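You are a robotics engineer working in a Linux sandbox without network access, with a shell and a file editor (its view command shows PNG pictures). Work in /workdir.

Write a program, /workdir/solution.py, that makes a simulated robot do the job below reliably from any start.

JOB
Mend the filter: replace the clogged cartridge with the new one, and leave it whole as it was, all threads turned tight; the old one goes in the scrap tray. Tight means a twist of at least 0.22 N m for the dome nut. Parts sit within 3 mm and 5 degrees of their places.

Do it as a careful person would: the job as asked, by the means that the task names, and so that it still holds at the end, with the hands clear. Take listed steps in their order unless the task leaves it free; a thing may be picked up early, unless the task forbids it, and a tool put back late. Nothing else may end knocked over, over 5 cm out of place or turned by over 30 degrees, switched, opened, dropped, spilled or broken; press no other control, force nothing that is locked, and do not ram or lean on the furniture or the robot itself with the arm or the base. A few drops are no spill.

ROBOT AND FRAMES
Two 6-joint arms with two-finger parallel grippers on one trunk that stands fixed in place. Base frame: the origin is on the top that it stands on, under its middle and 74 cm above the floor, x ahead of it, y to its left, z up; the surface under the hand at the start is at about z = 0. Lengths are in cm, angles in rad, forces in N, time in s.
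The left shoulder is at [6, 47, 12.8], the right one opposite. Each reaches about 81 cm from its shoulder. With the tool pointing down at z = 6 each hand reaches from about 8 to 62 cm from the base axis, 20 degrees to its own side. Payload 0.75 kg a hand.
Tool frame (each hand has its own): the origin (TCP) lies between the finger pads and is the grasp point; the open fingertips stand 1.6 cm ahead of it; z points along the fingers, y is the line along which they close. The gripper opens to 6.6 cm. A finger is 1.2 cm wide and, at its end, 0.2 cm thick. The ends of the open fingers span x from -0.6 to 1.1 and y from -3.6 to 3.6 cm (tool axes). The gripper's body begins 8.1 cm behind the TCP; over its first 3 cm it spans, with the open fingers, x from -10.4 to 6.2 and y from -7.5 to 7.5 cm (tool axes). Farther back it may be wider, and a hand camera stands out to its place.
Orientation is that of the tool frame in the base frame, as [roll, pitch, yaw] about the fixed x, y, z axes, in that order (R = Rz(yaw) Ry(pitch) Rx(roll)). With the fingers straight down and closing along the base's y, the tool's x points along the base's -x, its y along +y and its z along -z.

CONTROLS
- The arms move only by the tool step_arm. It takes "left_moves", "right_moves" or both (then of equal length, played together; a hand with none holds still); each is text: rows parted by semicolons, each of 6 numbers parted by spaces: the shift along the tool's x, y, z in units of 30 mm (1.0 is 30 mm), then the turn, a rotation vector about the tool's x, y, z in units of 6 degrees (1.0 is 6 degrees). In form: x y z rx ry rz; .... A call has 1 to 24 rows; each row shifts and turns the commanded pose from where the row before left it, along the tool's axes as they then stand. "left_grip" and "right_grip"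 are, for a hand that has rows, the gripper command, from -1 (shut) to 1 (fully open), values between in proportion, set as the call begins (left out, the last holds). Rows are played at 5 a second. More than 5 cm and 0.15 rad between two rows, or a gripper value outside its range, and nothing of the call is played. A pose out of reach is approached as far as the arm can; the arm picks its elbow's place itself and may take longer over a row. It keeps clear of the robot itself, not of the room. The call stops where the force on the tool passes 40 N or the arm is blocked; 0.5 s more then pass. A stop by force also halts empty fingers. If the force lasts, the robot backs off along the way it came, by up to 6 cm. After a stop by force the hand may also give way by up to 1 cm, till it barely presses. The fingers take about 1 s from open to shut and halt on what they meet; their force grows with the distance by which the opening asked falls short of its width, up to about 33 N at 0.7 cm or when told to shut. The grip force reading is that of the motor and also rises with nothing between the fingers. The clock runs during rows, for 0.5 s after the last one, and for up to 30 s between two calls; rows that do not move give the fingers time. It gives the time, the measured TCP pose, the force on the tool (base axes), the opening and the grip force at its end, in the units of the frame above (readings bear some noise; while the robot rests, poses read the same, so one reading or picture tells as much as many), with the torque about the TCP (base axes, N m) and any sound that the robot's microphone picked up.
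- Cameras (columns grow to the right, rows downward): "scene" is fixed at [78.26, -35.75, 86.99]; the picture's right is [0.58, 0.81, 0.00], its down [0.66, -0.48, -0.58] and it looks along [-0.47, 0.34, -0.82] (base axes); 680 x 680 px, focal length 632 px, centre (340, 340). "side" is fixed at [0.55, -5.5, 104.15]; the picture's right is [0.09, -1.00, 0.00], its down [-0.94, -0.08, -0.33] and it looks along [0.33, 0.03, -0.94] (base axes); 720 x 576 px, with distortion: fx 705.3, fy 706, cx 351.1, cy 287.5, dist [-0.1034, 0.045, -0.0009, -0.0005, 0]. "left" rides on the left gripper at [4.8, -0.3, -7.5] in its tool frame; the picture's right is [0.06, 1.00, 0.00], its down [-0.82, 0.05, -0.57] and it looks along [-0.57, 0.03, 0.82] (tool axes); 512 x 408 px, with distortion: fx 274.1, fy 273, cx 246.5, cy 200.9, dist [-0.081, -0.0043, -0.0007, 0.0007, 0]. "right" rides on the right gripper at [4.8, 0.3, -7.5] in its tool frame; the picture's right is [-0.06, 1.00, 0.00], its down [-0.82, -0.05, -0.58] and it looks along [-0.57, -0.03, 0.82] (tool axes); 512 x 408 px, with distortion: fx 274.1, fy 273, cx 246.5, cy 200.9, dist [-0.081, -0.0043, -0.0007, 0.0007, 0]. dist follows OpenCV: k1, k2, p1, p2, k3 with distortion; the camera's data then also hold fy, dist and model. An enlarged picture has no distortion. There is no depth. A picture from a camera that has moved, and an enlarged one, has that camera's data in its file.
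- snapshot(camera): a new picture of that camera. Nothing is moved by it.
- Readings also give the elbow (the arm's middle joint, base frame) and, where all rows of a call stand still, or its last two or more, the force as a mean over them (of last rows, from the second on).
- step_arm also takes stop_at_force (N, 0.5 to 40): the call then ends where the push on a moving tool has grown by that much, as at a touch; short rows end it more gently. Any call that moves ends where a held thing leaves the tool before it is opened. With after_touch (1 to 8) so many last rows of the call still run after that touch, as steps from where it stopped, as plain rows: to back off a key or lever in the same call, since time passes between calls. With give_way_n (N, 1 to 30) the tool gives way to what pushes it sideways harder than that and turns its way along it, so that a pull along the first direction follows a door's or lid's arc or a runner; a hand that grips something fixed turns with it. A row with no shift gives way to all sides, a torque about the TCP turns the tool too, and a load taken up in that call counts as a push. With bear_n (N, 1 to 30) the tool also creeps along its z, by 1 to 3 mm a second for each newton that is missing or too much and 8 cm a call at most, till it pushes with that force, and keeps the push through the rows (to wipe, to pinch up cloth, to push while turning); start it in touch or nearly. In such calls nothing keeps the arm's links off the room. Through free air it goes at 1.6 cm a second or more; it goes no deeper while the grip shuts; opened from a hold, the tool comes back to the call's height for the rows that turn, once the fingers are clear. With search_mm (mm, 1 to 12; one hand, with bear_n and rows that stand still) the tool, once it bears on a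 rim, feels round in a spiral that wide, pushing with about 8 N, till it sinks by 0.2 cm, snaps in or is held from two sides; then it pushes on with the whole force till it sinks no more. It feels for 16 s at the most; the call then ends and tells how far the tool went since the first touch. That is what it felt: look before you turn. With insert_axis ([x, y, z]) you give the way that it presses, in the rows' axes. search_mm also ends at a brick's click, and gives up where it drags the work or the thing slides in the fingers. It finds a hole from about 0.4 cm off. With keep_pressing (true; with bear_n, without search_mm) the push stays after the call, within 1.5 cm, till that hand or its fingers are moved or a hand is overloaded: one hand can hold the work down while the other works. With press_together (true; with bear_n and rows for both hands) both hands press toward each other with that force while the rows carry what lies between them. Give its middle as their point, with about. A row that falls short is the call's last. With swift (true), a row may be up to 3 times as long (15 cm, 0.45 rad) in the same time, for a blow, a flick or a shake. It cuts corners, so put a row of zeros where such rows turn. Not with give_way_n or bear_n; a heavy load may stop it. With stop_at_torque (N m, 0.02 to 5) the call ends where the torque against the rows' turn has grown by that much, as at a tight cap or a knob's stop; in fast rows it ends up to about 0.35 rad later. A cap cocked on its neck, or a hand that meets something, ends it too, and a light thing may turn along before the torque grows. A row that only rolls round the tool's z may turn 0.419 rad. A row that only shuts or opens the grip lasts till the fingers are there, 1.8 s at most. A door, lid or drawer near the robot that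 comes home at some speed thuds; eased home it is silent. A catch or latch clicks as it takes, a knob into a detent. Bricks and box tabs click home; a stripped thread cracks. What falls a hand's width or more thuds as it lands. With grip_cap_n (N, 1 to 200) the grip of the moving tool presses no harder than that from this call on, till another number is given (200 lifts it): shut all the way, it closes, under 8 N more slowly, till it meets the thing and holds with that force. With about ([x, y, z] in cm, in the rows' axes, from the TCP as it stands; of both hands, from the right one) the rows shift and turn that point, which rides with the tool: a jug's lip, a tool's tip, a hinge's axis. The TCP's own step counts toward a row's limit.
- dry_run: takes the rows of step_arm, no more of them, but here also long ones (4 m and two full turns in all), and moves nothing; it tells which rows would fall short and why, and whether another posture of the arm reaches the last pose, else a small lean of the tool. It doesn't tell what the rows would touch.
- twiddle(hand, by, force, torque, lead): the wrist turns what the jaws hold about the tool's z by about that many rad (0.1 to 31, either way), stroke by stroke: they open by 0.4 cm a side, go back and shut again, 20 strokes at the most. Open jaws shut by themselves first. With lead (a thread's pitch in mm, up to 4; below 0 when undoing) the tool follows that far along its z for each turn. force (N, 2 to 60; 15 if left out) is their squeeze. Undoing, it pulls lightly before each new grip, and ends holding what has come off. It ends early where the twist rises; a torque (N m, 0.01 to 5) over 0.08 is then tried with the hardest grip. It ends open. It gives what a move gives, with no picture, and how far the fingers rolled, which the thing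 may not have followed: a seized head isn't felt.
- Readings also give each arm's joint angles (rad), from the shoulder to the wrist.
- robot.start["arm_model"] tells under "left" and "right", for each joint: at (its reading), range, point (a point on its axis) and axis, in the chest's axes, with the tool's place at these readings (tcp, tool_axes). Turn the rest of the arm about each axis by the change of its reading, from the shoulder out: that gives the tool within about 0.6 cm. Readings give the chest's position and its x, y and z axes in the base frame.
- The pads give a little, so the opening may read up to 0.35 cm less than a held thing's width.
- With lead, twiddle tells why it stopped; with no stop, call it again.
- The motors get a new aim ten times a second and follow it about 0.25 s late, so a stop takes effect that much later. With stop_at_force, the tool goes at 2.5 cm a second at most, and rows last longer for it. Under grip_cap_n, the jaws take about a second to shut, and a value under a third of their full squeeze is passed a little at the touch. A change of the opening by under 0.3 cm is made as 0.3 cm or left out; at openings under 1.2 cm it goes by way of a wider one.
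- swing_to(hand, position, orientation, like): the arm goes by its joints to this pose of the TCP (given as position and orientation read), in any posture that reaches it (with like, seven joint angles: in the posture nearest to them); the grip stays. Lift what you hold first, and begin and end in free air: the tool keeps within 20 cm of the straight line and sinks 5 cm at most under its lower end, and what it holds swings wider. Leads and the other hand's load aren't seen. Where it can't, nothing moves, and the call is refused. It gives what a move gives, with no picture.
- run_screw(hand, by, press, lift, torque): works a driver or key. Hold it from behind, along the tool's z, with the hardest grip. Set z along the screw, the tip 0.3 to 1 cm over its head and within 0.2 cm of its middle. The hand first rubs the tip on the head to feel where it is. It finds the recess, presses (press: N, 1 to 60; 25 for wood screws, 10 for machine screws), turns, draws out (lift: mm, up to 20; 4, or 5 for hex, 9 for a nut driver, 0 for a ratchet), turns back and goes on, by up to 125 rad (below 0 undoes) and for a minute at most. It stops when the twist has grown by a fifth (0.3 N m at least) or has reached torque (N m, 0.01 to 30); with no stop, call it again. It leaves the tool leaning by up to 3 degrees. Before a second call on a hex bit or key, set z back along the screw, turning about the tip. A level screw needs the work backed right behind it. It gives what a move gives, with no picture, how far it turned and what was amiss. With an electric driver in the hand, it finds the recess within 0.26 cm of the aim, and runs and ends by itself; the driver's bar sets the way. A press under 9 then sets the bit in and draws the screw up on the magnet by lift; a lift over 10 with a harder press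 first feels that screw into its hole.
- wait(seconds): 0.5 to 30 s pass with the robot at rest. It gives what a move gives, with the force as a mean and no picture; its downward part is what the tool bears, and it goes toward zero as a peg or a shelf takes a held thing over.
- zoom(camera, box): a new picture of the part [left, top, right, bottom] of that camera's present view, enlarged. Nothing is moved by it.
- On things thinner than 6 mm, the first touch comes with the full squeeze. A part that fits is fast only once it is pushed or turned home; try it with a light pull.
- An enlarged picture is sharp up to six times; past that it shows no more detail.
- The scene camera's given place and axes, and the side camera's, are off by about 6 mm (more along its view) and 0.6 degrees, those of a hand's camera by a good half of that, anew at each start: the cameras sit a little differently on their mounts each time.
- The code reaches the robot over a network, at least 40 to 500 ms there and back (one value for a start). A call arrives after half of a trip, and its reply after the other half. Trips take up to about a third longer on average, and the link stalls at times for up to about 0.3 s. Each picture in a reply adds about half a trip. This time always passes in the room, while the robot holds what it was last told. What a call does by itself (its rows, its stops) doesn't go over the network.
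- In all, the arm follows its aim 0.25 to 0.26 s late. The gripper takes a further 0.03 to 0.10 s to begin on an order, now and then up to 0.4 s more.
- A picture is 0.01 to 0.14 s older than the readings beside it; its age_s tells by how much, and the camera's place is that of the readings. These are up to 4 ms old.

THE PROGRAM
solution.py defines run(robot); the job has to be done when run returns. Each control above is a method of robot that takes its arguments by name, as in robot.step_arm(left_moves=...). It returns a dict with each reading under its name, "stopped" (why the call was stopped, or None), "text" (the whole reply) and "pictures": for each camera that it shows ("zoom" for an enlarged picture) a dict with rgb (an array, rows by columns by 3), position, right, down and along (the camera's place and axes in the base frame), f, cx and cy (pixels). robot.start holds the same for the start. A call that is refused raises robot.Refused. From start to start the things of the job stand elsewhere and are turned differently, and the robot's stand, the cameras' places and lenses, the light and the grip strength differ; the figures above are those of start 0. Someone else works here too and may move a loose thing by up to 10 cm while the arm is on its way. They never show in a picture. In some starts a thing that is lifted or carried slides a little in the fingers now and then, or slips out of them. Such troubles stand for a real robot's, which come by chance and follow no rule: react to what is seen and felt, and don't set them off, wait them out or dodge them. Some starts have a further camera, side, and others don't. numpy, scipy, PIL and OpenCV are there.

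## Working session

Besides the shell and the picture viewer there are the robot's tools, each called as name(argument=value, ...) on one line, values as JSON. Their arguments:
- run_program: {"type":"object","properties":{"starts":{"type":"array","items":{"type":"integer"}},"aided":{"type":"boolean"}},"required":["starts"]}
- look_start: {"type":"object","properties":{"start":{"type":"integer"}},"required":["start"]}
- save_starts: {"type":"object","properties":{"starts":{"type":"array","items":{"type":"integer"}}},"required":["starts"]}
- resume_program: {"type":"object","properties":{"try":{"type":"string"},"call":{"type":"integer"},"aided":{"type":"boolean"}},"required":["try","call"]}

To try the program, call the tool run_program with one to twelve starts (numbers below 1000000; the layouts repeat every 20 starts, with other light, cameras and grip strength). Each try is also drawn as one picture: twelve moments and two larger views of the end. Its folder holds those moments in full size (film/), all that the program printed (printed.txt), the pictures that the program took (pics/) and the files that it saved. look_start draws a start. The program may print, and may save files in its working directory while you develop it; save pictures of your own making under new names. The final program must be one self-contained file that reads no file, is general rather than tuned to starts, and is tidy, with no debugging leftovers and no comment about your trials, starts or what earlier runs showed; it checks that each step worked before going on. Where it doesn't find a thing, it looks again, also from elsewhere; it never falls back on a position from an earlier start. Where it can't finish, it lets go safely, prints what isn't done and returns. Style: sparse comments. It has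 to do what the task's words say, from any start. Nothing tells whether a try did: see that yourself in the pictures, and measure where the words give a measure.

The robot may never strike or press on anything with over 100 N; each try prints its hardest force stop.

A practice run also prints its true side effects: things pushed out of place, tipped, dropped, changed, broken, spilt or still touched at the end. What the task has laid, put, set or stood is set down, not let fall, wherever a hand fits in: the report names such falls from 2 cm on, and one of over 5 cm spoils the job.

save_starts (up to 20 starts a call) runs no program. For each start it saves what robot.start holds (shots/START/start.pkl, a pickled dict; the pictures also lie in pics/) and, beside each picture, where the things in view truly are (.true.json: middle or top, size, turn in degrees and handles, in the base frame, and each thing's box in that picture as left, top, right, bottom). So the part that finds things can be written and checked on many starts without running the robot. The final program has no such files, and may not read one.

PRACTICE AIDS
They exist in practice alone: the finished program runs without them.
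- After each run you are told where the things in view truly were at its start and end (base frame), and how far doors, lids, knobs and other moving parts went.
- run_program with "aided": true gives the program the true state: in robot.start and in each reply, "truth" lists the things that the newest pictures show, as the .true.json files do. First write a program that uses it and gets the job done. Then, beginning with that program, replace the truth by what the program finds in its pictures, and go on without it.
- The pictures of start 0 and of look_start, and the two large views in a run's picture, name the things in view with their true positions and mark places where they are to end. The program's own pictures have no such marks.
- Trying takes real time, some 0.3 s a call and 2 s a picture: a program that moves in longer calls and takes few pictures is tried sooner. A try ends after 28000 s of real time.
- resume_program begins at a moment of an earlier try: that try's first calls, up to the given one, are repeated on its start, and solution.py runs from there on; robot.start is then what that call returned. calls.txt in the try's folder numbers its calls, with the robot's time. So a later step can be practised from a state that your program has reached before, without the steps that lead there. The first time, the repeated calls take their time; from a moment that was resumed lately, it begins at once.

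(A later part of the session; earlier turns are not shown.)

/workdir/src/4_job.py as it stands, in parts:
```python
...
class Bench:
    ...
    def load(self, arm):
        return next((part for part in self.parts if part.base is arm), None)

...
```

```bash
cd /workdir && cat src/2_vis.py
```

```text
# ---------------------------------------------------------------- shapes

COLOUR = dict(table=(110, 110, 110), plate=(80, 80, 80), label=(195, 190, 182), brass=(140, 105, 45),
              blue=(50, 80, 135), nut=(52, 52, 52), white=(190, 188, 185), tan=(140, 108, 76), paper=(110, 106, 98),
              dirt=(70, 52, 42), bore=(18, 18, 18), steel=(105, 105, 108), red=(140, 40, 35), finger=(36, 36, 36))
MATERIAL = {name: i for i, name in enumerate(COLOUR)}
PALETTE = np.array(list(COLOUR.values()), float)


def segment(a, b, n):
    a, b = np.asarray(a, float), np.asarray(b, float)
    return a + (np.arange(n)[:, None] + 1) / (n + 1) * (b - a), np.tile(unit(b - a), (n, 1))


def circle(r, z, n):
    a = np.arange(n) * 2 * np.pi / n
    return np.c_[r * np.cos(a), r * np.sin(a), np.full(n, z)], np.c_[-np.sin(a), np.cos(a), np.zeros(n)]


class Tube:
    """Tube along z; rough is how far its outline may stray, None if it only hides things."""
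    clear = False

    def __init__(self, r, z0, z1, material, rough=0.01, bore=0.0, lining='bore', frame=np.eye(4)):
        self.r, self.z0, self.z1, self.rough, self.bore, self.frame = r, z0, z1, rough, bore, frame
        self.material, self.lining = MATERIAL[material], MATERIAL[lining]

    def hit(self, eye, d):
        eye, d = apply(self.frame, eye), d @ self.frame[:3, :3].T
        a, b = d[:, 0] ** 2 + d[:, 1] ** 2 + 1e-12, d[:, :2] @ eye[:2]

        def span(r):
            root = b * b - a * (eye[:2] @ eye[:2] - r * r)
            half = np.where(root > 0, np.sqrt(abs(root)) / a, -1e6)
            return -b / a - half, -b / a + half
        ends = (np.array([[self.z0], [self.z1]]) - eye[2]) / (d[:, 2] + 1e-12)
        near, far = span(self.r)
        near, far = np.maximum(near, ends.min(0)), np.minimum(far, ends.max(0))
        enter, leave = span(self.bore)
        inside = (enter < near) & (near < leave)
        t = np.where(inside, leave, near)
        return np.where((t < far) & (t > 0), t, np.inf), np.where(inside, self.lining, self.material)

    def edges(self, eye):
        out = [circle(r, z, 97 if r > 1 else 41) for r in (self.r, self.bore) if r for z in (self.z0, self.z1)]
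        return out + self.flanks(eye)

    def flanks(self, eye):
        if norm(eye[:2]) < 1.02 * self.r:
            return []
        feet = [self.r * heading(bearing(eye) + s * np.arccos(self.r / norm(eye[:2]))) for s in (-1, 1)]
        return [segment(p + self.z0 * UP, p + self.z1 * UP, int(2 + 2.5 * (self.z1 - self.z0))) for p in feet]


class Band(Tube):
    """Tube that shows its colour only when seen from the side or from below."""

    def hit(self, eye, d):
        t, material = super().hit(eye, d)
        facing = (eye[:2] + np.minimum(t, 1e3)[:, None] * d[:, :2]) @ eye[:2] > 2 * self.r ** 2
        return np.where(facing | (eye[2] < self.z0), t, np.inf), material


class Glass(Tube):
    """Clear tube, which hides nothing and shows only its flanks."""
    clear = True
    edges = Tube.flanks


class Rim:
    """Round edge of something clear, which hides nothing and shows well only from above."""
    clear = True

    def __init__(self, r, z, rough):
        self.r, self.z, self.rough = r, z, rough

    def edges(self, eye):
        return [circle(self.r, self.z, 97 if self.r > 1 else 41)] if norm(eye[:2]) < eye[2] / 3 else []


class Hull:
    """Convex solid; pairs are the corners between which its telling edges run."""
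    clear = False

    def __init__(self, corners, pairs, material, rough=0.01):
        self.corners, self.pairs, self.material, self.rough = np.array(corners), pairs, MATERIAL[material], rough
        self.planes = ConvexHull(self.corners).equations

    def hit(self, eye, d):
        rate = d @ self.planes[:, :3].T + 1e-12
        t = -(self.planes[:, :3] @ eye + self.planes[:, 3]) / rate
        near, far = np.where(rate < 0, t, -np.inf).max(1), np.where(rate > 0, t, np.inf).min(1)
        return np.where((near < far) & (near > 0), near, np.inf), np.full(len(d), self.material)

    def edges(self, eye):
        return [segment(a, b, int(7 + 1.6 * norm(b - a))) for a, b in self.corners[np.array(self.pairs)]]


def slab(xs, ys, zs, material, rough=0.01):
    return Hull([[x, y, z] for x in xs for y in ys for z in zs], ((1, 3), (3, 7), (7, 5), (5, 1)), material, rough)


def head_shape(z=0.0, play=0.0):
    barb = pose(rot([0, np.pi / 2, 0])) @ pose(p=-2.4 * UP)
    return [slab((-8.52, 8.52), (-6, 6), (0, 0.75), 'plate', 0.08),
            slab((-4.04, 4.04), (-5.67, -3.83), (0.8099, 0.81), 'label'),
            Tube(3.37, 0.9, 4.03, 'brass', 0.04), Tube(2.45, 3.9, 4.8, 'brass', None),
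            Tube(1.3, -4.9, 4.9, 'brass', None, frame=barb), Tube(0.9, -7.9, 7.9, 'brass', None, frame=barb)]


def cartridge_shape(cap, pleats):
    return lambda z=0.0, play=0.0: [Tube(1.89, z, z + 0.6, cap, 0.01 + play, 0.6),
                                    Tube(1.83, z + 0.6, z + 7.4, pleats, 0.06 + play, 0.6),
                                    Tube(1.89, z + 7.4, z + 8, cap, 0.01 + 2 * play, 0.6)]


def disc_shape(z=0.0, play=0.0):
    return [Tube(2.335, z, z + 1.2, 'blue', 0.01 + 0.5 * play, 0.38)]


def dome_shape(z=0.0, play=0.0):
    rims = [Rim(2.8, z + 10.3, 0.02), Rim(2.4, z + 10.7, 0.03), Rim(2.5, z + 10.1, 0.03), Rim(0.49, z + 10.1, 0.04)]
    return [Band(2.85, z, z + 1.2, 'blue', 0.03 + play, 2.8, 'blue')] + ([] if play else rims)


def nut_shape(z=0.0, play=0.0):
    return [Tube(1.65, z + 0.4, z + 1.5, 'nut', 0.05, 0.31), Tube(0.32, z, z + 0.41, 'bore', None)]


def tray_shape(z=0.0, play=0.0):
    wall = np.array([[x, y, h] for x in (6.4, 6.75) for y in (-6.5, 6.5) for h in (0.2, 3.4)])
    walls = [Hull(wall @ rot(k * np.pi / 2 * UP), ((4, 6), (5, 7)), 'red', 0.25) for k in range(4)]
    return walls + [slab((-6.5, 6.5), (-6.5, 6.5), (0.2, 0.39), 'red', None)]


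def fingers_shape(opening):
    corners = np.array([[1.33, 1.7, -1.5], [0.8, 0.165, 1.6], [0.8, -0.01, 1.6], [-0.21, -0.01, 1.6],
                        [-1.33, 0.3, -1.5], [1.33, 0.3, -1.5], [-1.33, 1.7, -1.5], [-0.21, 0.165, 1.6]])
    return [Hull((corners + [0, opening / 2, 0]) * [1, s, 1], ((0, 1), (2, 3), (3, 4)), 'finger') for s in (-1, 1)]


def hand_points(opening):
    """Points in layers through the fingers, the camera with its bracket, the gripper's body and the wrist."""
    y = opening / 2
    layers = ((1.6, -0.2, 0.8, y, y + 0.2), (0, -0.7, 1, y, y + 0.7), (-1.5, -1.3, 1.3, y, y + 1.5),
              (-4, -2, 2, y, y + 3), (-5.7, -10.4, 6.5, 0, 2.5), (-7, -4, 4, 0, 7.5), (-14, -5, 5, 0, 5),
              (-20, -5, 5, 0, 5), (-26, -6, 6, 0, 6))
    return np.array([[x, s * y, z] for z, x0, x1, y0, y1 in layers
                     for x in np.linspace(x0, x1, 12) for y in np.linspace(y0, y1, 6) for s in (-1, 1)])


FINGER_BOUNDS = np.array([[x, y, z] for z, xs, ys in ((1.75, (-0.35, 0.95), (-0.12, 0.3)),
                                                      (-7.0, (-3.4, 2.2), (0.3, 4.2))) for x in xs for y in ys])
ROD = [Tube(0.3, 4.8, 10, 'brass', None), Tube(0.3, 10, 15.45, 'steel', 0.02)]
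GLASS, BOSS = [Glass(r, 1.2, 10.1, 'table', 0.03) for r in (2.5, 2.8)], [Tube(0.72, 0, 0.4, 'nut', 0.02, 0.32)]
ROD_TOP, ROD_STEP = 15.9, 14.55


# ---------------------------------------------------------------- finding shapes in pictures

CELL = 0.25
GRID = np.stack(np.meshgrid(np.arange(-5, 70, CELL), np.arange(-62, 62, CELL), 0.0, indexing='ij'), -1)[:, :, 0]


def at_cells(values, X):
    """The values of a map over GRID under these points."""
    k = np.clip((X[..., :2] - GRID[0, 0, :2]) / CELL + 0.5, 0, np.array(values.shape) - 1).astype(int)
    return values[k[..., 0], k[..., 1]]


def brush(radius):
    return cv2.getStructuringElement(cv2.MORPH_ELLIPSE, (2 * round(radius / CELL) + 1,) * 2)


class View:
    """A picture with its pinhole model; mask marks what the fingers hide."""

    def __init__(self, picture):
        rgb, self.f, self.c = picture['rgb'], picture['f'], np.array([picture['cx'], picture['cy']]) - 0.5
        self.size = np.array(rgb.shape[1::-1])
        self.img, self.blurs = cv2.GaussianBlur(rgb.astype(np.float32), (0, 0), 0.9), {}
        self.mask = np.zeros(rgb.shape[:2], np.uint8)
        axes = np.c_[picture['right'], picture['down'], picture['along']]
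        self.place = pose(Rotation.from_matrix(axes).as_matrix(), picture['position'])

    def blurred(self, width):
        if width not in self.blurs:
            self.blurs[width] = cv2.GaussianBlur(self.img, (0, 0), width)
        return self.blurs[width]

    def pixel(self, X):
        return X[..., :2] / np.maximum(X[..., 2:], 0.5) * self.f + self.c

    def ray(self, u):
        return np.concatenate([(u - self.c) / self.f, np.ones(u.shape[:-1] + (1,))], -1)

    def hide(self, X):
        cv2.fillConvexPoly(self.mask, cv2.convexHull(self.pixel(X).astype(np.int32)), 1)

    def shows(self, u):
        k = np.clip(u, 0, self.size - 1).astype(int)
        return np.all((u > 4) & (u < self.size - 5), -1) & (self.mask[k[..., 1], k[..., 0]] == 0)


def sample(img, u):
    u = u.astype(np.float32)
    return cv2.remap(img, u[..., 0], u[..., 1], cv2.INTER_LINEAR, borderMode=cv2.BORDER_REPLICATE)


def cast(view, scene, u):
    """Depth, material and solid first met behind each pixel; scene lists (solids, pose in the camera)."""
    d = view.ray(u)
    depth, material, who = np.full(len(u), 1e3), np.zeros(len(u), int), np.zeros(len(u), np.int64)
    for solids, T in scene:
        eye, local = inv(T)[:3, 3], d @ T[:3, :3]
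        for s in solids:
            if not s.clear:
                t, m = s.hit(eye, local)
                k = t < depth
                depth[k], material[k], who[k] = t[k], m[k], id(s)
    return depth, material, who


class Outline:
    """Visible edge points of a body, each with the colour step to be expected across it."""

    def __init__(self, view, solids, T, others):
        eye = inv(T)[:3, 3]
        parts = [(X, D, np.full(len(X), i)) for i, s in enumerate(solids) if s.rough for X, D in s.edges(eye)]
        X, D, owner = (np.concatenate(k) for k in zip(*parts))
        P = apply(T, X)
        u = view.pixel(P)
        along = unit(view.pixel(apply(T, X + 0.01 * D)) - u)
        n = np.c_[along[:, 1], -along[:, 0]]
        ok = view.shows(u) & (P[:, 2] > 2)
        X, owner, z, u, n = X[ok], owner[ok], P[ok, 2], u[ok], n[ok]
        probes = np.concatenate([u + k * n for k in (-0.05, 0.05, -2.5, 2.5, -9, 9)])
        depth, material, who = (a.reshape(6, -1) for a in cast(view, [(solids, T), *others], probes))
        ok = ((who[:2] == np.array([id(s) for s in solids])[owner]) & (abs(depth[:2] - z) < 0.3)).any(0)
        ok &= material[0] != material[1]
        clear = np.array([s.clear for s in solids])[owner]
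        ok |= clear & (material[0] == material[1])
        ok &= (depth[:2].min(0) > z - 0.3) & (material[:2] == material[2:4]).all(0)
        ok &= (material[:2] == MATERIAL['label']).any(0) | (material[4:] != MATERIAL['label']).all(0)
        a, b = PALETTE[material[0, ok]], PALETTE[material[1, ok]]
        grey_a, grey_b = a.mean(1, keepdims=True), b.mean(1, keepdims=True)
        hue = (a - grey_a) - (b - grey_b)
        tinted = norm(hue)[:, None] > 30
        shade = np.sign(grey_a - grey_b) * (abs(np.log(grey_a / grey_b)) > 0.5)
        self.step = tinted * unit(hue) * 1.2 + shade * np.where(tinted, 0.06, 1 / 3)
        self.either = np.select([clear[ok], tinted[:, 0], shade[:, 0] != 0], [1.5, 0, 0.35], 0.6)
        self.X, self.n, self.u, self.owner = X[ok], n[ok], u[ok], owner[ok]
        rough = np.array([s.rough or 0 for s in solids])[self.owner]
        rough[(material[:2, ok] == MATERIAL['nut']).any(0) & (material[:2, ok] == MATERIAL['bore']).any(0)] = 0.01
        self.sigma = np.hypot(0.5, rough * view.f / z[ok])
        self.crowd = np.bincount(self.owner, minlength=1)[self.owner]
        self.weight = np.where(self.step.any(1), 1, 0.5) / np.sqrt(self.crowd + 20)

    def response(self, g):
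        """Strength of colour gradients g (points, trials, rgb) as evidence of each point's edge."""
        return np.maximum(np.einsum('nkc,nc->nk', g, self.step), self.either[:, None] * abs(g.mean(2)))

    def match(self, view, reach):
        """Offset in pixels from each point to the best edge across it, and that edge's strength."""
        k = np.arange(-reach - 2, reach + 3)
        along = np.c_[-self.n[:, 1], self.n[:, 0]]
        grid = self.u[:, None] + k[:, None] * self.n[:, None]
        profile = sum(sample(view.img, grid + o * along[:, None]) for o in (-1.5, 0, 1.5)) / 3
        s = self.response((profile[:, :-2] - profile[:, 2:]) / 2)
        peaks = s[:, 1:-1] * ((s[:, 1:-1] >= s[:, :-2]) & (s[:, 1:-1] > s[:, 2:]))
        i, r = np.argmax(np.sqrt(np.maximum(peaks, 0)) * (1 - 0.45 * abs(k[2:-2]) / reach), 1), np.arange(len(s))
        a, b, c = s[r, i], s[r, i + 1], s[r, i + 2]
        return k[i + 2] + np.clip(0.5 * (a - c) / (a - 2 * b + c - 1e-9), -1, 1), peaks[r, i]

    def jacobian(self, view, T):
        P = apply(T, self.X)
        J = np.zeros((len(P), 2, 3))
        J[:, 0, 0], J[:, 1, 1], J[:, :, 2] = 1, 1, -P[:, :2] / P[:, 2:]
        J = J * (view.f / P[:, 2:])[:, :, None] @ T[:3, :3]
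        return np.concatenate([J, np.cross(self.X[:, None], J)], 2)


def rough_pose(view, solids, guess, cov, others, rng):
    """Random search within cov for the pose whose outline lies best on the picture's edges."""
    T, prior, wide = guess, np.linalg.inv(cov), cov * 1.5
    for _ in range(7):
        line = Outline(view, solids, T, others)
        if len(line.X) < 12:
            break
        J = line.jacobian(view, T)
        scatter = np.sqrt((J @ wide * J).sum() / len(J) / 2)
        if scatter < 2.5:
            break
        blur = int(np.clip(round(scatter / 3), 1, 8))
        img = view.blurred(blur)
        x = rng.standard_normal((700, 6)) @ np.linalg.cholesky(wide).T
        x[0] = 0
        u, gap = line.u[:, None] + (J @ x.T).transpose(0, 2, 1), blur * line.n[:, None]
        s = np.tanh(line.response(sample(img, u - gap) - sample(img, u + gap)) / 14)
        far = x + twist(guess, T)
        best = x[np.argsort(0.002 * (far @ prior * far).sum(1) - line.weight @ s / line.weight.sum())[:12]]
        apart = np.sqrt(((J @ (best - best[0]).T) ** 2).mean((0, 1)))
        T = twisted(T, best[apart < 3 * blur][:4].mean(0))
        seen = np.einsum('nia,ni->na', J, line.n)
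        wide = np.linalg.inv(np.linalg.inv(wide) + seen.T @ seen / len(J) / (1.1 * blur) ** 2)
    return T


class Fit:
    """Pose T of a body in the camera, its information, and the share of the outline that bears it out."""

    def __init__(self, view, solids, T, guess, cov, others, reaches=(12, 9, 7, 5, 4, 3)):
        prior = np.linalg.inv(cov)
        self.T, self.share, self.score, self.count, self.line = T, 0.0, -1.0, 0, None
        for reach in reaches:
            line = Outline(view, solids, T, others)
            if len(line.X) < 12:
                return
            off, strength = line.match(view, int(reach + line.sigma.max()))
            J = np.einsum('nia,ni->na', line.jacobian(view, T), line.n)
            sigma = np.hypot(line.sigma, 0.4 * (reach - 3))
            trust = np.clip((strength - 0.6) / 2.5, 0, 1) / sigma ** 2 / (1 + line.crowd / 12)
            x, x0 = np.zeros(6), twist(guess, T)
            for _ in range(5):
                w = trust * np.maximum(1 - ((off - J @ x) / (0.8 + 3 * sigma)) ** 2, 0) ** 2
                self.info = J.T * w @ J
                x = np.linalg.solve(self.info + prior, J.T @ (w * off) - prior @ x0)
            T = twisted(T, x)
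        self.good = (abs(off - J @ x) < 0.6 + 1.6 * line.sigma) & (strength > 1.0)
        self.T, self.line, self.share, self.count = T, line, self.good.mean(), int(self.good.sum())
        self.score = line.weight @ (self.good * np.tanh(strength / 3)) / (line.weight.sum() + 2)
        self.score -= 0.002 * (x + x0) @ prior @ (x + x0)


def best_fit(view, solids, guess, cov, others=(), hunches=()):
    rng = np.random.default_rng(0)
    starts = [guess, *hunches] + [rough_pose(view, solids, guess, cov, others, rng) for _ in range(3)]
    starts += [rough_pose(view, solids, T, cov / 9, others, rng) for T in hunches]
    return max((Fit(view, solids, T, guess, cov, others) for T in starts), key=lambda fit: fit.score)


def slips(T, hold):
    """Poses in the hand camera that a load takes by sliding down or by swivelling between the pads."""
    pinch = pose(p=apply(T, hold * UP))
    return ([T @ pose(p=-slide * UP) for slide in np.arange(0.6, 3.1, 0.6)]
            + [pinch @ pose(rot([turn, 0, 0])) @ inv(pinch) @ T for turn in (-0.6, -0.3, 0.3, 0.6)])


def with_foot(view, top, guess, cov, others):
    """Refit the dome with its foot as seen through its top, trying all tilts since like edges lie close by."""
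    solids, rng = dome_shape() + [Rim(2.5, 0, 0.02), Rim(2.8, 0, 0.02)], np.random.default_rng(0)
    starts = [guess] + [rough_pose(view, solids, top.T, spread(0.002, [lean, lean, 0.001], 10.3), others, rng)
                        for lean in (0.015, 0.02, 0.03)]
    fit = max((Fit(view, solids, T, guess, cov, others, (4, 3, 3)) for T in starts), key=lambda fit: fit.score)
    if fit.count and (fit.line.X[fit.good, 2] < 1).sum() < 25:
        fit.info = np.linalg.solve(np.eye(6) + fit.info @ spread(0, [0.1, 0.1, 0], 10.3), fit.info)
    return fit


def boss_shade(view, T):
    """Evidence for or against a pose in which the nut's boss faces the camera: it shades the face around it."""
    if unit(inv(T)[:3, 3])[2] > -0.55:
        return 0.0
    rings = np.array([circle(0.56, 0.2, 40)[0], circle(0.87, 0.4, 40)[0]])
    top, around = sample(view.img, view.pixel(apply(T, rings))).mean((1, 2))
    return np.sign(top - 1.08 * around)


def spread(shift, turn, at=0.0):
    """Covariance of a pose that is unsure by shift and turn about the height at on its axis."""
    A = np.eye(6)
    A[0, 4], A[1, 3] = -at, at
    return A @ np.diag(np.r_[np.ones(3) * shift, np.ones(3) * turn] ** 2) @ A.T


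def from_above(view, eye, img, z):
    """img as it lies on the level z, over GRID, and which cells of it the view shows."""
    P = apply(inv(eye), GRID + z * UP)
    u = view.pixel(P)
    return sample(img, u), view.shows(u) & (P[..., 2] > 2)


def tones(view, eye, z):
    """Log colour on the level z, relative to that of the table."""
    img, shown = from_above(view, eye, np.log(view.img + 8), z)
    middle = shown & (abs(GRID[..., 0] - 30) < 25) & (abs(GRID[..., 1]) < 40)
    return img - (np.median(img[middle], 0) if middle.any() else 0), shown


class Patch:
    """Level patch of one colour, for a first find: a bar of those half sizes, or a disc if it has no length."""

    def __init__(self, colour, z, width, length=0.0, hole=0.0, aside=0.0):
        self.tone = np.log(np.add(COLOUR[colour], 8) / np.add(COLOUR['table'], 8))
        self.z, self.width, self.length, self.hole, self.aside = z, width, length, hole, aside

    def scores(self, view, eye, yaws):
        (img, shown), tone = tones(view, eye, self.z), self.tone
        if np.ptp(tone) > 0.3:
            img, tone = img - img.mean(2, keepdims=True), tone - tone.mean()
        amount = img @ unit(tone)
        likeness = np.clip((amount - norm(img - amount[..., None] * unit(tone))) / norm(tone) / 0.6, 0, 1)
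        likeness = np.where(shown, likeness - 0.3, 0).astype(np.float32)
        return np.array([cv2.filter2D(likeness, -1, self.kernel(yaw)) for yaw in yaws[:None if self.length else 1]])

    def kernel(self, yaw):
        n = int((np.hypot(self.length, self.width + abs(self.aside)) + 1.5) / CELL)
        x, y = np.mgrid[-n:n + 1, -n:n + 1] * CELL
        a, b = x * np.cos(yaw) + y * np.sin(yaw), y * np.cos(yaw) - x * np.sin(yaw) - self.aside
        beyond = np.maximum(abs(a) - self.length, abs(b) - self.width) if self.length else np.hypot(a, b) - self.width
        core = np.hypot(a, b) < self.hole
        inside, around = (beyond < 0) & ~core, (beyond > 0.2) & (beyond < 1.2)
        outside = around / around.sum() + core / (2 * core.sum() + 1e-9)
        return (inside / inside.sum() - outside / outside.sum()).astype(np.float32)


def likely_places(view, eye, patches):
    """The four poses at which the patches stand out best from the table around them."""
    yaws = np.arange(24) * np.pi / 12
    scores = np.exp(sum(np.log(np.maximum(patch.scores(view, eye, yaws), 0.02)) for patch in patches) / len(patches))
    score, best = scores.max(0), scores.argmax(0)
    peaks = np.argwhere((score == cv2.dilate(score, np.ones((17, 17)))) & (score > 0.13))
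    img, shown = tones(view, eye, patches[0].z)
    table, seen = (cv2.GaussianBlur(cells * 1.0, (0, 0), 7 / CELL) for cells in (shown & (norm(img) < 0.45), shown))
    score *= shown * (table / (seen + 0.01)) ** 3
    peaks = sorted(map(tuple, peaks), key=lambda k: -score[k])[:4]
    return [pose(rot(yaws[best[k]] * UP), GRID[k]) for k in peaks]


def bare_table(view, eye):
    """The cells of GRID that lie within a wide, plain stretch of the table."""
    img, shown = tones(view, eye, 0)
    grey = img.mean(2).astype(np.float32)
    plain = cv2.morphologyEx(cv2.blur(grey, (2, 2)), cv2.MORPH_GRADIENT, np.ones((3, 3))) < 0.15
    plain &= shown & (norm(img - grey[..., None]) < 0.15) & (abs(grey) < 0.8)
    wide = cv2.morphologyEx(plain.astype(np.uint8), cv2.MORPH_OPEN, brush(3.25), borderValue=0)
    _, piece = cv2.connectedComponents(wide)
    return (piece > 0) & (np.bincount(piece.ravel())[piece] * CELL ** 2 > 350)
```

```bash
cd /workdir && cat dev/hook.py dev/full.py; python3 -c "
import pickle
s=pickle.load(open('shots/0/start.pkl','rb'))
import pprint
pprint.pprint(s['arm_model']['right'])
"
```

```text
import pickle, time, os
np.set_printoptions(precision=2, suppress=True, linewidth=200)
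MOVES = []; VIEWS = []; FITS = []; TRUTH = {}
_picture = Camera.picture
def picture(self, points):
    zoom = self.robot.zoom; got = {}
    class R:
        def zoom(s, **kw):
            got.update(zoom(**kw)); return got
    real, self.robot = self.robot, R()
    try: v = _picture(self, points)
    finally: self.robot = real
    v.index = len(VIEWS); v.cam = self.name
    TRUTH.clear(); TRUTH.update({t['name']: t for t in got.get('truth') or []})
    VIEWS.append(dict(cam=self.name, pic=dict(got['pictures']['zoom'], rgb=cv2.imencode('.png', got['pictures']['zoom']['rgb'])[1]), eye=self.eye(), truth=dict(TRUTH), mask=cv2.imencode('.png', v.mask)[1]))
    return v
Camera.picture = picture
_best_fit = best_fit
_with_foot = with_foot
def with_foot(view, top, guess, cov, others):
    FITS.pop(); return note(view, guess, cov, _with_foot(view, top, guess, cov, others))
def best_fit(view, solids, guess, cov, *a):
    return note(view, guess, cov, _best_fit(view, solids, guess, cov, *a))
def note(view, guess, cov, f):
    FITS.append(dict(view=view.index, guess=guess, cov=cov, T=f.T, share=f.share, count=f.count, name='fingers',
                     u=view.pixel(apply(f.T, f.line.X)) if f.line else np.zeros((0, 2)), good=f.good if f.line else []))
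    return f
_measure = Job.measure
def measure(self, camera, view, thing, *a, **k):
    before = thing.pose(); rel = inv(camera.eye()) @ before
    ok = _measure(self, camera, view, thing, *a, **k); f = FITS[-1]; f['name'] = thing.name; f['ok'] = ok
    f['state'] = {t.name: (getattr(t.base, 'name', None), inv(camera.eye()) @ t.pose()) for t in self.things if t.place is not None and (t.base is not self.head or self.head.place is not None)}
    t = TRUTH.get({'dome': 'filter dome'}.get(thing.name, thing.name)); P = thing.pose()
    top = thing.height * UP; jump = P[:3, :3] @ (apply(inv(rel) @ inv(camera.eye()) @ P, top) - top)
    print('  t%.0f v%d f%d %s %s %s %.2f/%d jump %s at %s tilt %.1f' % (self.readings['t'], view.index, len(FITS) - 1, camera.name, thing.name, 'ok' if ok else 'NO', f['share'], f['count'], jump, thing.at(thing.height / 2), np.degrees(np.arccos(min(1, P[2, 2])))),
          ('true %s %s %s' % (t['centre'], t['tilt'], t['yaw'])) if t else '', thing.local()[:3, 3] if thing.base else '')
    return ok
Job.measure = measure
_settle = Arm.settle
def settle(self, T, *a, **k):
    t = self.readings['t']; n = CALLS[0]; _settle(self, T, *a, **k); G = self.model(self.solve(T))
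    print('  settle', self.name, T[:3, 3], 'calls', CALLS[0] - n, 'err', self.pose()[:3, 3] - G[:3, 3], 'deg', np.degrees(twist(G, self.pose())[3:]).round(1), 'F', self.read('ft_force').round(0))
Arm.settle = settle
CALLS = [0]; _send = Arm.send
def send(self, *a, **k):
    CALLS[0] += 1; r = _send(self, *a, **k)
    MOVES.append(dict(arm=self.name, t=self.readings['t'], rows=len(a[0]), sent=self.sent.copy(), goal=self.goal.copy(), q=self.joints(), trim=self.trim.copy(), err=self.pose()[:3, 3] - self.model(self.goal)[:3, 3], F=self.read('ft_force'), M=self.read('ft_torque'), op=self.read('opening')))
    if r: print('  STOPPED', r, '|', self.readings['text'][:300].replace('\n', ' '))
    if self.readings.get('sound'): print('  SOUND', self.readings.pop('sound'))
    return r
Arm.send = send
_forget = Arm.check_aim
def check_aim(self):
    s = self.sent; off = twist(forward(self.name, self.joints()), forward(self.name, s - self.SAG)); _forget(self)
    if self.sent is not s: print('  ANCHOR', self.name, off[:3], off[3:] * 1000)
Arm.check_aim = check_aim
def dump():
    pickle.dump(dict(views=VIEWS, fits=FITS, moves=MOVES), open('data.pkl', 'wb'))
class Counting:
    def __init__(s, robot, n=0): s.robot, s.n, s.start, s.Refused = robot, n, robot.start, robot.Refused
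    def __getattr__(s, name):
        def call(**kw):
            s.n += 1; return getattr(s.robot, name)(**kw)
        return call
def checkpoint(j, name):
    def key(k): return k.name if isinstance(k, Thing) else (k[0].name, k[1])
    st = dict(n=j.left.robot.n, x=j.known.x, P=j.known.P, slots={key(k): v for k, v in j.known.slots.items()}, bare=j.bare,
              things={t.name: (getattr(t.base, 'name', None), t.place) for t in j.things}, start=START[0],
              arms={a.name: (a.goal, a.trim, a.sent) for a in j.arms}, readings={k: v for k, v in j.readings.items() if k != 'pictures'})
    pickle.dump(st, open(name + '.pkl', 'wb')); print('CHECKPOINT', name, 'call', st['n'], 't', j.readings['t'])
START = [None]
def begin(robot, path=None):
    r = Counting(robot)
    if not path:
        START[0] = dict(robot.start); return Job(r)
    st = pickle.load(open('/workdir/runs/' + path + '.pkl', 'rb')); START[0] = r.start = st['start']; r.n = st['n']; j = Job(r)
    by = {o.name: o for o in j.things + j.arms + j.fixed}
    j.known.x, j.known.P, j.bare = st['x'], st['P'], st['bare']
    j.known.slots = {(by[k] if isinstance(k, str) else (by[k[0]], k[1])): v for k, v in st['slots'].items()}
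    for t in j.things: t.base, t.place = by.get(st['things'][t.name][0]), st['things'][t.name][1]
    for a in j.arms: 
        v = st['arms'][a.name]
        a.goal, a.trim, a.sent = v if len(v) == 3 else (v[0], np.zeros(6), v[3])
    j.readings.update(st['readings'])
    return j


_lower = Job.lower
def lower(self, arm, part, *a, **k):
    n = len(FITS); _lower(self, arm, part, *a, **k); print('   lower', part.name, np.array(a), 'tries', len({f['view'] for f in FITS[n:] if f['name'] == part.name and VIEWS[f['view']]['cam'] == arm.name}), part.at() - self.head.at(), arm.read('ft_force'))
Job.lower = lower
_step = Job.step
def step(self, part, action, done):
    print('STEP', action.__name__, part.name, 't', self.readings['t'], 'call', self.left.robot.n)
    checkpoint(self, action.__name__ + '_' + part.name.split()[0 if 'cart' in part.name else -1])
    _step(self, part, action, done)
    t = TRUTH.get({'dome': 'filter dome'}.get(part.name, part.name)); h = TRUTH.get('filter head')
    print('DONE', action.__name__, part.name, 'local', part.local()[:3, 3], 'true rel', np.subtract(t['centre'], h['centre']) if t and h else '')
Job.step = step
_firm = Job.firm_up
def firm_up(self, arm, enough):
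    r = _firm(self, arm, enough); print('  FIRM', enough, '%.2f' % r, 'by %.3f' % (arm.goal[5] + STROKE), 'lag %.3f' % (arm.sent[5] - arm.joints()[5]), arm.read('opening')); return r
Job.firm_up = firm_up
_stroke = Job.stroke
def stroke(self, arm, roll, force, **k):
    r = _stroke(self, arm, roll, force, **k); t = TRUTH.get('dome nut')
    print('  STROKE', r, force, 'to %.2f' % arm.goal[5], 'count %.2f' % self.nut.place[2, 3], 'before', (t['foot_top_z'], t['yaw']) if t else '', 'M %.2f' % (arm.read('ft_torque') @ arm.read_pose()[:3, 2]), 'op', arm.read('opening')); return r
Job.stroke = stroke
_Job = Job
def run(robot):
    j = begin(robot)
    try:
        try:
            j.mend(); print('The filter is mended.')
        except Setback as why:
            print(f'Given up: {why}. Not done: ' + ', '.join(step[0] for step in j.todo) + '.')
        j.let_go()
    finally:
        dump(); print(' ' * 2400); print('END t', j.readings['t'], 'left', [s[0] for s in j.todo])
{'at': [0.86202, 0.00401, 0.0, 1.35315, -0.0014, 1.80013, 0.85591],
 'axis': [[0.0, 0.0, 1.0],
          [-0.7591, 0.6509, 0.0],
          [0.0, 0.0, 0.0],
          [-0.7591, 0.6509, 0.0],
          [0.6361, 0.7419, 0.2121],
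          [-0.7589, 0.6512, -0.0014],
          [-0.009, -0.0128, -0.9999]],
 'point': [[6.0, -47.0, -4.8],
           [6.0, -47.0, 0.0],
           [6.0, -47.0, 0.0],
           [9.95, -42.39, 29.98],
           [22.68, -27.55, 34.22],
           [29.04, -20.13, 36.34],
           [28.94, -20.27, 25.87]],
 'range': [[-3.05433, 3.05433],
           [-1.81514, 1.22173],
           [0.0, 0.0],
           [0.03491, 3.10669],
           [-3.05433, 3.05433],
           [-1.8326, 2.19911],
           [-3.05433, 3.05433]],
 'slides': [False, False, False, False, False, False, False],
 'tcp': [28.86, -20.39, 16.37],
 'tool_axes': [[-1.0, -0.0049, 0.0083],
               [-0.005, 0.9999, -0.0127],
               [-0.0082, -0.0128, -0.9999]]}
```

```bash
cd /workdir && ls runs | tail -12 && grep -v "^ *$" runs/040_start138/printed.txt | grep -n "STEP\|Setback\|STAGED" | head -50
```

```text
039_start128
039_start129
040_start126
040_start130
040_start131
040_start132
040_start133
040_start134
040_start135
040_start136
040_start137
040_start138
5:STEP park dome nut t 42.6 call 21
41:STEP park dome t 192.2 call 92
53:Setback: the right arm was stopped: stopped in row 7 (right hand): the held thing left the tool; the commanded pose is now the measured one.
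78:STEP park pressure disc t 329.2 call 156
93:STEP scrap clogged cartridge t 379.1 call 185
110:STEP fit new cartridge t 436.3 call 218
140:STEP fit pressure disc t 517.7 call 268
147:Setback: the pressure disc is not where it was thought to be.
157:Setback: the fingers missed the pressure disc.
166:Setback: the fingers missed the pressure disc.
175:Setback: the fingers missed the pressure disc.
184:Setback: the fingers missed the pressure disc.
193:Setback: the fingers missed the pressure disc.
202:Setback: the fingers missed the pressure disc.
211:Setback: the fingers missed the pressure disc.
220:Setback: the fingers missed the pressure disc.
229:Setback: the fingers missed the pressure disc.
238:Setback: the fingers missed the pressure disc.
247:Setback: the fingers missed the pressure disc.
```

```bash
cd /workdir && cat dev/sub.py; cat > /tmp/q2.py <<'E'
import pickle,glob,numpy as np,os
np.set_printoptions(precision=2,suppress=True,linewidth=200)
for p in sorted(glob.glob('runs/0[23][0-9]_start*/data.pkl')+glob.glob('runs/040*/data.pkl')):
    try: m=pickle.load(open(p,'rb'))['moves']
    except Exception as e: continue
    if not m: continue
    q=np.array([x['q'] for x in m]); g=np.array([x['goal'] for x in m]); s=np.array([x['sent'] for x in m])
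    i=s[:,2].argmax()
    print(p.split('/')[1],'max sent q2 %.2f'%s[i,2],'q',q[i],'sent',s[i])
E
timeout 500 python3 /tmp/q2.py | sort -k5 -n | tail -15
```

```text
def sub(path, *pairs):
    s=open(path).read()
    for a,b in pairs:
        assert s.count(a)==1,(path,a,s.count(a))
        s=s.replace(a,b)
    open(path,'w').write(s)
040_start134 max sent q2 2.74 q [ 1.01 -0.51  2.74 -0.63  0.55 -2.04] sent [ 1.   -0.51  2.74 -0.61  0.56 -2.05]
021_start45 max sent q2 2.76 q [ 1.39 -0.6   2.76 -0.55  0.62 -2.09] sent [ 1.4  -0.61  2.76 -0.56  0.62 -2.07]
031_start110 max sent q2 2.76 q [-1.48 -0.53  2.76  0.01  0.48 -0.02] sent [-1.49 -0.54  2.76  0.04  0.47 -0.06]
039_start125 max sent q2 2.76 q [ 1.38 -0.55  2.76 -0.55  0.58 -2.1 ] sent [ 1.38 -0.57  2.76 -0.54  0.59 -2.09]
024_start85 max sent q2 2.77 q [ 1.37 -0.56  2.77 -0.55  0.58 -2.09] sent [ 1.37 -0.57  2.77 -0.55  0.58 -2.08]
030_start113 max sent q2 2.77 q [-1.34 -0.58  2.77  0.45  0.6   2.17] sent [-1.35 -0.6   2.77  0.46  0.61  2.16]
040_start133 max sent q2 2.77 q [-1.34 -0.58  2.77  0.43  0.61  2.21] sent [-1.35 -0.6   2.77  0.43  0.62  2.2 ]
039_start127 max sent q2 2.78 q [-0.75 -0.34  2.78  1.58  0.54  0.98] sent [-0.75 -0.36  2.78  1.58  0.54  0.97]
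032_start115 max sent q2 2.80 q [-1.62 -0.15  2.8   2.01  0.72  0.63] sent [-1.63 -0.17  2.8   1.99  0.73  0.64]
033_start110 max sent q2 2.80 q [ 0.45 -0.21  2.8  -1.87  0.42 -0.76] sent [ 0.45 -0.23  2.8  -1.87  0.43 -0.76]
040_start138 max sent q2 2.81 q [ 1.37 -0.42  2.72 -0.61  0.51 -2.12] sent [ 1.33 -0.3   2.81 -0.83  0.33 -1.91]
034_start107 max sent q2 2.82 q [-0.6  -0.16  2.81  2.01  0.69  0.49] sent [-0.59 -0.19  2.82  2.01  0.68  0.51]
036_start102 max sent q2 2.83 q [ 2.   -0.19  2.84 -1.97  0.65 -0.56] sent [ 1.99 -0.21  2.83 -1.96  0.65 -0.57]
035_start104 max sent q2 2.85 q [ 1.88 -0.2   2.85 -1.95  0.71 -0.52] sent [ 1.88 -0.22  2.85 -1.95  0.71 -0.52]
040_start130 max sent q2 2.86 q [-1.11 -0.19  2.86  1.99  0.78  0.49] sent [-1.12 -0.22  2.86  1.97  0.77  0.5 ]
```

```bash
cd /workdir && grep -v "^ *$" runs/040_start138/printed.txt | sed -n 140,170p | cut -c1-220; python3 - <<'E'
import pickle,numpy as np
np.set_printoptions(precision=2,suppress=True,linewidth=200)
m=pickle.load(open('runs/040_start138/data.pkl','rb'))['moves']
for x in m:
    if 530<x['t']<600: print(x['arm'],x['t'],x['rows'],'q',x['q'],'sent',x['sent'],'err',x['err'],'F',x['F'],x['op'])
E
```

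```text
STEP fit pressure disc t 517.7 call 268
CHECKPOINT fit_disc call 268 t 517.7
  t531 v77 f92 right pressure disc ok 1.00/97 jump [ 0.05 -0.02  0.13] at [ 21.05 -21.76   0.62] tilt 0.0 true [21.5, -21.9, 0.6] 0 -96.0 
  settle right [ 20.6  -22.13  11.78] calls 0 err [-0.11  0.3  -0.12] deg [0.2 0.1 0.2] F [1. 6. 1.]
  settle right [ 20.6  -22.13   5.78] calls 1 err [-0.02  0.17  0.05] deg [0.  0.1 0.1] F [ 3.  5. -2.]
  t533 v78 f93 right pressure disc NO 0.00/0 jump [-0. -0. -0.] at [ 21.05 -21.76   0.62] tilt 0.0 true [16.8, -26.1, 0.6] 0 -94.0 
  t533 v78 f94 right pressure disc NO 0.00/0 jump [-0. -0. -0.] at [ 21.05 -21.76   0.62] tilt 0.0 true [16.8, -26.1, 0.6] 0 -94.0 
Setback: the pressure disc is not where it was thought to be.
  t542 v80 f95 side pressure disc ok 0.96/146 jump [-0.07  0.11  0.97] at [ 17.08 -26.04   0.6 ] tilt 0.0 true [16.8, -26.1, 0.6] 0 -94.0 
  t550 v82 f96 right pressure disc ok 0.91/126 jump [-0.7  -0.01  0.11] at [ 16.38 -26.05   0.6 ] tilt 0.0 true [16.8, -26.1, 0.6] 0 -94.0 
  settle right [ 15.96 -26.45  11.77] calls 1 err [-0.11  0.15  0.18] deg [0.3 0.4 0.5] F [-1. -1.  1.]
  settle right [ 15.96 -26.45   5.77] calls 1 err [-0.17  0.16  0.07] deg [ 0.3 -0.1  0.2] F [ 1.  3. -3.]
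  t554 v83 f97 right pressure disc ok 1.00/97 jump [-0.01  0.04  0.01] at [ 16.38 -26.03   0.6 ] tilt 0.0 true [16.8, -26.1, 0.6] 0 -94.0 
  settle right [ 15.96 -26.43   5.77] calls 0 err [-0.16  0.12  0.05] deg [ 0.2 -0.1  0.3] F [ 1.  3. -3.]
  settle right [ 15.96 -26.43   1.77] calls 10 err [-0.08  0.11  2.64] deg [-0.   0.   0.1] F [0. 2. 4.]
  t564 v84 f98 right pressure disc ok 1.00/97 jump [-0.01  0.01 -0.01] at [ 16.37 -26.02   0.6 ] tilt 0.0 true [16.8, -26.1, 0.6] 0 -94.0 
  settle right [ 15.95 -26.42   1.77] calls 10 err [-0.11  0.03  2.81] deg [ 0.1 -0.1  0.3] F [-0. -1. -0.]
Setback: the fingers missed the pressure disc.
  t588 v85 f99 right pressure disc ok 0.91/124 jump [ 0.01 -0.09  0.05] at [ 16.37 -26.05   0.6 ] tilt 0.0 true [16.8, -26.1, 0.6] 0 -94.0 
  settle right [ 15.95 -26.45  11.77] calls 10 err [0.09 0.34 2.43] deg [-0.8  0.5  0.5] F [ 0.  4. -2.]
  settle right [ 15.95 -26.45   5.77] calls 10 err [0.16 0.13 2.61] deg [-0.7  0.7  0.3] F [ 1.  4. -1.]
  t615 v86 f100 right pressure disc ok 1.00/97 jump [-0.01  0.02  0.02] at [ 16.37 -26.05   0.6 ] tilt 0.0 true [16.8, -26.1, 0.6] 0 -94.0 
  settle right [ 15.95 -26.45   5.77] calls 10 err [0.16 0.13 2.53] deg [-0.7  0.6 -0.1] F [-0.  1. -1.]
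  settle right [ 15.95 -26.45   1.77] calls 10 err [-0.12  0.13  2.77] deg [ 0.  -0.   0.2] F [ 1. -3. -2.]
  t644 v87 f101 right pressure disc ok 1.00/97 jump [-0.04 -0.   -0.  ] at [ 16.36 -26.05   0.6 ] tilt 0.0 true [16.8, -26.1, 0.6] 0 -94.0 
  settle right [ 15.94 -26.45   1.77] calls 10 err [-0.2   0.12  2.8 ] deg [0.1 0.1 0.2] F [ 2.  3. -3.]
Setback: the fingers missed the pressure disc.
  t668 v88 f102 right pressure disc ok 0.93/120 jump [0.01 0.04 0.07] at [ 16.36 -26.04   0.6 ] tilt 0.0 true [16.8, -26.1, 0.6] 0 -94.0 
  settle right [ 15.94 -26.44  11.77] calls 10 err [0.1  0.47 2.54] deg [-0.7  0.6  0.4] F [ 2.  4. -1.]
  settle right [ 15.94 -26.44   5.77] calls 10 err [0.12 0.18 2.61] deg [-0.7  0.4  0.2] F [-1.  1. -3.]
  t696 v89 f103 right pressure disc ok 1.00/97 jump [-0.   -0.    0.01] at [ 16.36 -26.04   0.6 ] tilt 0.0 true [16.8, -26.1, 0.6] 0 -94.0 
right 530.7 7 q [ 1.21 -0.38  2.4  -0.4   0.73 -2.42] sent [ 1.21 -0.4   2.4  -0.4   0.73 -2.43] err [-0.06  0.28  0.03] F [1.  6.5 1. ] 6.58
right 533.3 7 q [ 1.21 -0.24  2.52 -0.55  0.49 -2.25] sent [ 1.2  -0.26  2.52 -0.54  0.49 -2.26] err [-0.03  0.18  0.02] F [ 3.1  4.7 -1.8] 6.58
left 535.1 1 q [-0.77 -0.71  1.93  0.52  1.28  2.48] sent [-0.77 -0.71  1.91  0.51  1.29  2.49] err [-0.35  0.16  0.25] F [-0.9  0.7  0.7] 6.6
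right 536.0 1 q [ 1.21 -0.24  2.52 -0.55  0.49 -2.25] sent [ 1.2  -0.26  2.52 -0.54  0.49 -2.26] err [-0.03  0.14  0.01] F [ 2.4  5.3 -2.1] 6.58
right 538.9 10 q [ 1.2  -0.48  2.17 -0.32  1.06 -2.56] sent [ 1.2  -0.5   2.15 -0.32  1.06 -2.56] err [-0.14 -0.13 -0.1 ] F [-1.8 -3.2 -1.8] 6.58
right 542.4 14 q [ 0.81 -0.69  1.93 -0.59  1.29 -2.42] sent [ 0.8  -0.7   1.91 -0.59  1.29 -2.43] err [-0.33 -0.1  -0.23] F [-0.3 -3.5 -6.2] 6.58
right 547.5 14 q [ 1.31 -0.68  2.29 -0.33  1.15 -2.52] sent [ 1.31 -0.7   2.28 -0.33  1.15 -2.53] err [-0.1   0.11  0.04] F [0.5 3.9 3.3] 6.58
right 549.6 7 q [ 1.31 -0.6   2.56 -0.39  0.81 -2.41] sent [ 1.31 -0.63  2.55 -0.4   0.82 -2.41] err [-0.07  0.13  0.04] F [0.6 5.4 1.8] 6.58
right 551.8 4 q [ 1.35 -0.63  2.56 -0.4   0.83 -2.39] sent [ 1.34 -0.64  2.56 -0.4   0.83 -2.4 ] err [-0.11  0.15  0.17] F [-0.7 -1.1  0.7] 6.58
right 553.9 7 q [ 1.35 -0.47  2.7  -0.53  0.56 -2.23] sent [ 1.34 -0.49  2.7  -0.53  0.56 -2.23] err [-0.17  0.16  0.04] F [ 0.8  2.6 -2.9] 6.58
right 556.3 13 q [ 1.35 -0.42  2.72 -0.59  0.5  -2.15] sent [ 1.34 -0.33  2.77 -0.8   0.36 -1.94] err [-0.08  0.23  2.8 ] F [-0.9  1.   4.3] 6.58
right 557.2 3 q [ 1.35 -0.42  2.72 -0.59  0.5  -2.15] sent [ 1.33 -0.3   2.8  -0.83  0.33 -1.91] err [-0.09  0.21  2.78] F [-0.2  0.6  3.7] 6.58
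right 558.1 3 q [ 1.35 -0.42  2.72 -0.59  0.5  -2.15] sent [ 1.33 -0.3   2.81 -0.83  0.33 -1.91] err [-0.09  0.2   2.77] F [-1.1  0.2  4.3] 6.58
right 559.0 3 q [ 1.35 -0.42  2.73 -0.6   0.49 -2.15] sent [ 1.33 -0.3   2.81 -0.83  0.33 -1.91] err [-0.07  0.16  2.67] F [0.5 1.6 3.7] 6.58
right 559.9 3 q [ 1.35 -0.42  2.73 -0.6   0.49 -2.15] sent [ 1.33 -0.3   2.81 -0.83  0.33 -1.91] err [-0.07  0.14  2.65] F [0.  0.5 2.5] 6.58
right 560.8 3 q [ 1.35 -0.42  2.73 -0.6   0.49 -2.15] sent [ 1.33 -0.3   2.81 -0.83  0.33 -1.91] err [-0.06  0.12  2.64] F [-0.5  2.1  3.7] 6.58
right 561.6 3 q [ 1.35 -0.42  2.73 -0.6   0.49 -2.14] sent [ 1.33 -0.3   2.81 -0.83  0.33 -1.91] err [-0.07  0.12  2.64] F [-0.2  1.2  3.7] 6.58
right 562.5 3 q [ 1.35 -0.42  2.73 -0.6   0.49 -2.14] sent [ 1.33 -0.3   2.81 -0.83  0.33 -1.91] err [-0.08  0.12  2.63] F [-0.3  1.9  3.5] 6.58
right 563.4 3 q [ 1.35 -0.42  2.73 -0.6   0.49 -2.14] sent [ 1.33 -0.3   2.81 -0.83  0.33 -1.91] err [-0.08  0.11  2.62] F [-0.4  3.4  3.8] 6.58
right 564.3 3 q [ 1.35 -0.42  2.73 -0.6   0.49 -2.14] sent [ 1.33 -0.3   2.81 -0.83  0.33 -1.91] err [-0.08  0.11  2.62] F [0.  2.1 4.2] 6.58
right 566.2 3 q [ 1.35 -0.42  2.73 -0.6   0.49 -2.15] sent [ 1.33 -0.3   2.81 -0.83  0.33 -1.9 ] err [-0.08  0.06  2.65] F [ 2.   3.5 -2. ] 6.58
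right 567.5 3 q [ 1.35 -0.42  2.73 -0.6   0.49 -2.15] sent [ 1.33 -0.3   2.81 -0.83  0.33 -1.9 ] err [-0.08  0.09  2.69] F [-0.2  4.9 -1.3] 6.58
right 568.8 3 q [ 1.35 -0.42  2.73 -0.59  0.49 -2.16] sent [ 1.33 -0.3   2.81 -0.83  0.33 -1.9 ] err [-0.11  0.07  2.7 ] F [-0.1  4.4 -2.6] 6.58
right 570.1 3 q [ 1.35 -0.43  2.73 -0.59  0.49 -2.16] sent [ 1.33 -0.3   2.81 -0.83  0.33 -1.9 ] err [-0.13  0.11  2.8 ] F [ 0.5  3.8 -2.2] 6.58
right 571.4 3 q [ 1.35 -0.43  2.73 -0.6   0.5  -2.15] sent [ 1.33 -0.3   2.81 -0.83  0.33 -1.9 ] err [-0.12  0.08  2.81] F [ 1.1  2.5 -2.3] 6.58
right 572.7 3 q [ 1.35 -0.43  2.73 -0.59  0.49 -2.15] sent [ 1.33 -0.3   2.81 -0.83  0.33 -1.9 ] err [-0.12  0.11  2.81] F [-0.7  1.  -0.6] 6.58
right 574.0 3 q [ 1.35 -0.43  2.73 -0.58  0.5  -2.16] sent [ 1.33 -0.3   2.81 -0.83  0.33 -1.9 ] err [-0.12 -0.05  2.77] F [-0.1 -2.5 -3.8] 6.58
right 575.3 3 q [ 1.35 -0.43  2.73 -0.59  0.5  -2.15] sent [ 1.33 -0.3   2.81 -0.83  0.33 -1.9 ] err [-0.11  0.02  2.81] F [ 1.5 -0.9 -2.9] 6.58
right 576.6 3 q [ 1.35 -0.43  2.73 -0.59  0.5  -2.14] sent [ 1.33 -0.3   2.81 -0.83  0.33 -1.9 ] err [-0.11  0.05  2.83] F [-0.4 -0.2 -0.6] 6.58
right 578.1 3 q [ 1.35 -0.43  2.73 -0.59  0.5  -2.15] sent [ 1.33 -0.3   2.81 -0.83  0.33 -1.9 ] err [-0.11  0.03  2.81] F [-0.1 -0.9 -0.4] 6.58
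right 579.8 1 q [ 1.34 -0.43  2.73 -0.59  0.49 -2.16] sent [ 1.33 -0.3   2.81 -0.83  0.33 -1.9 ] err [-0.04  0.14  2.86] F [-0.5  2.3 -0.6] 0.0
left 580.6 1 q [-0.77 -0.71  1.93  0.51  1.28  2.48] sent [-0.77 -0.71  1.91  0.51  1.29  2.49] err [-0.35  0.22  0.14] F [-0.7 -0.4  0.4] 6.6
right 582.3 1 q [ 1.34 -0.43  2.73 -0.59  0.49 -2.16] sent [ 1.33 -0.3   2.81 -0.83  0.33 -1.9 ] err [-0.02  0.1   2.86] F [-0.5  0.7 -0.1] 6.6
right 585.4 12 q [ 1.37 -0.68  2.21 -0.38  1.23 -2.48] sent [ 1.33 -0.69  2.32 -0.36  1.13 -2.49] err [0.55 0.3  2.49] F [-0.4 -3.8 -4.4] 6.6
right 587.5 7 q [ 1.38 -0.65  2.44 -0.41  0.95 -2.4 ] sent [ 1.34 -0.64  2.56 -0.4   0.82 -2.4 ] err [0.06 1.09 4.24] F [-0.5  6.6  2.5] 6.6
right 589.5 3 q [ 1.37 -0.66  2.44 -0.4   0.95 -2.42] sent [ 1.34 -0.64  2.56 -0.4   0.83 -2.4 ] err [0.11 1.08 4.41] F [-1.1  0.5  2.4] 6.6
right 590.8 3 q [ 1.37 -0.64  2.49 -0.41  0.93 -2.4 ] sent [ 1.33 -0.62  2.6  -0.4   0.8  -2.39] err [0.02 0.34 2.58] F [ 1.7  1.3 -1.7] 6.6
right 592.1 3 q [ 1.36 -0.64  2.49 -0.4   0.93 -2.4 ] sent [ 1.33 -0.62  2.6  -0.4   0.8  -2.4 ] err [-0.02  0.39  2.51] F [0.2 4.7 0.1] 6.6
right 593.4 3 q [ 1.36 -0.64  2.49 -0.4   0.93 -2.41] sent [ 1.33 -0.62  2.6  -0.4   0.8  -2.4 ] err [0.04 0.34 2.49] F [ 0.3 -2.5 -0.7] 6.6
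right 594.8 3 q [ 1.35 -0.64  2.49 -0.4   0.93 -2.41] sent [ 1.33 -0.62  2.6  -0.4   0.8  -2.4 ] err [0.14 0.23 2.48] F [ 1.2  2.2 -0.9] 6.6
right 596.1 3 q [ 1.36 -0.64  2.49 -0.41  0.93 -2.4 ] sent [ 1.33 -0.62  2.6  -0.41  0.8  -2.39] err [0.11 0.34 2.48] F [-0.2  2.3  0. ] 6.6
right 597.4 3 q [ 1.36 -0.64  2.49 -0.4   0.93 -2.4 ] sent [ 1.33 -0.62  2.6  -0.4   0.8  -2.39] err [0.05 0.31 2.38] F [-1.9  2.1 -1.8] 6.6
right 598.7 3 q [ 1.36 -0.64  2.49 -0.4   0.93 -2.41] sent [ 1.33 -0.62  2.6  -0.4   0.8  -2.39] err [0.06 0.33 2.39] F [-1.   0.8 -2.6] 6.6
```

```bash
cd /workdir && sed -n 275,300p runs/040_start138/calls.txt | cut -c1-260
```

```text
275 533.6 s zoom
276 535.1 s step_arm
277 536.0 s step_arm
278 538.9 s step_arm
279 542.4 s step_arm
280 542.6 s zoom
281 543.0 s zoom
282 543.8 s zoom
283 547.5 s step_arm
284 549.6 s step_arm
285 549.8 s zoom
286 551.8 s step_arm
287 553.9 s step_arm
288 554.0 s zoom
289 556.3 s step_arm
290 557.2 s step_arm
291 558.1 s step_arm
292 559.0 s step_arm
293 559.9 s step_arm
294 560.8 s step_arm
295 561.6 s step_arm
296 562.5 s step_arm
297 563.4 s step_arm
298 564.3 s step_arm
299 564.5 s zoom
300 566.2 s step_arm
```

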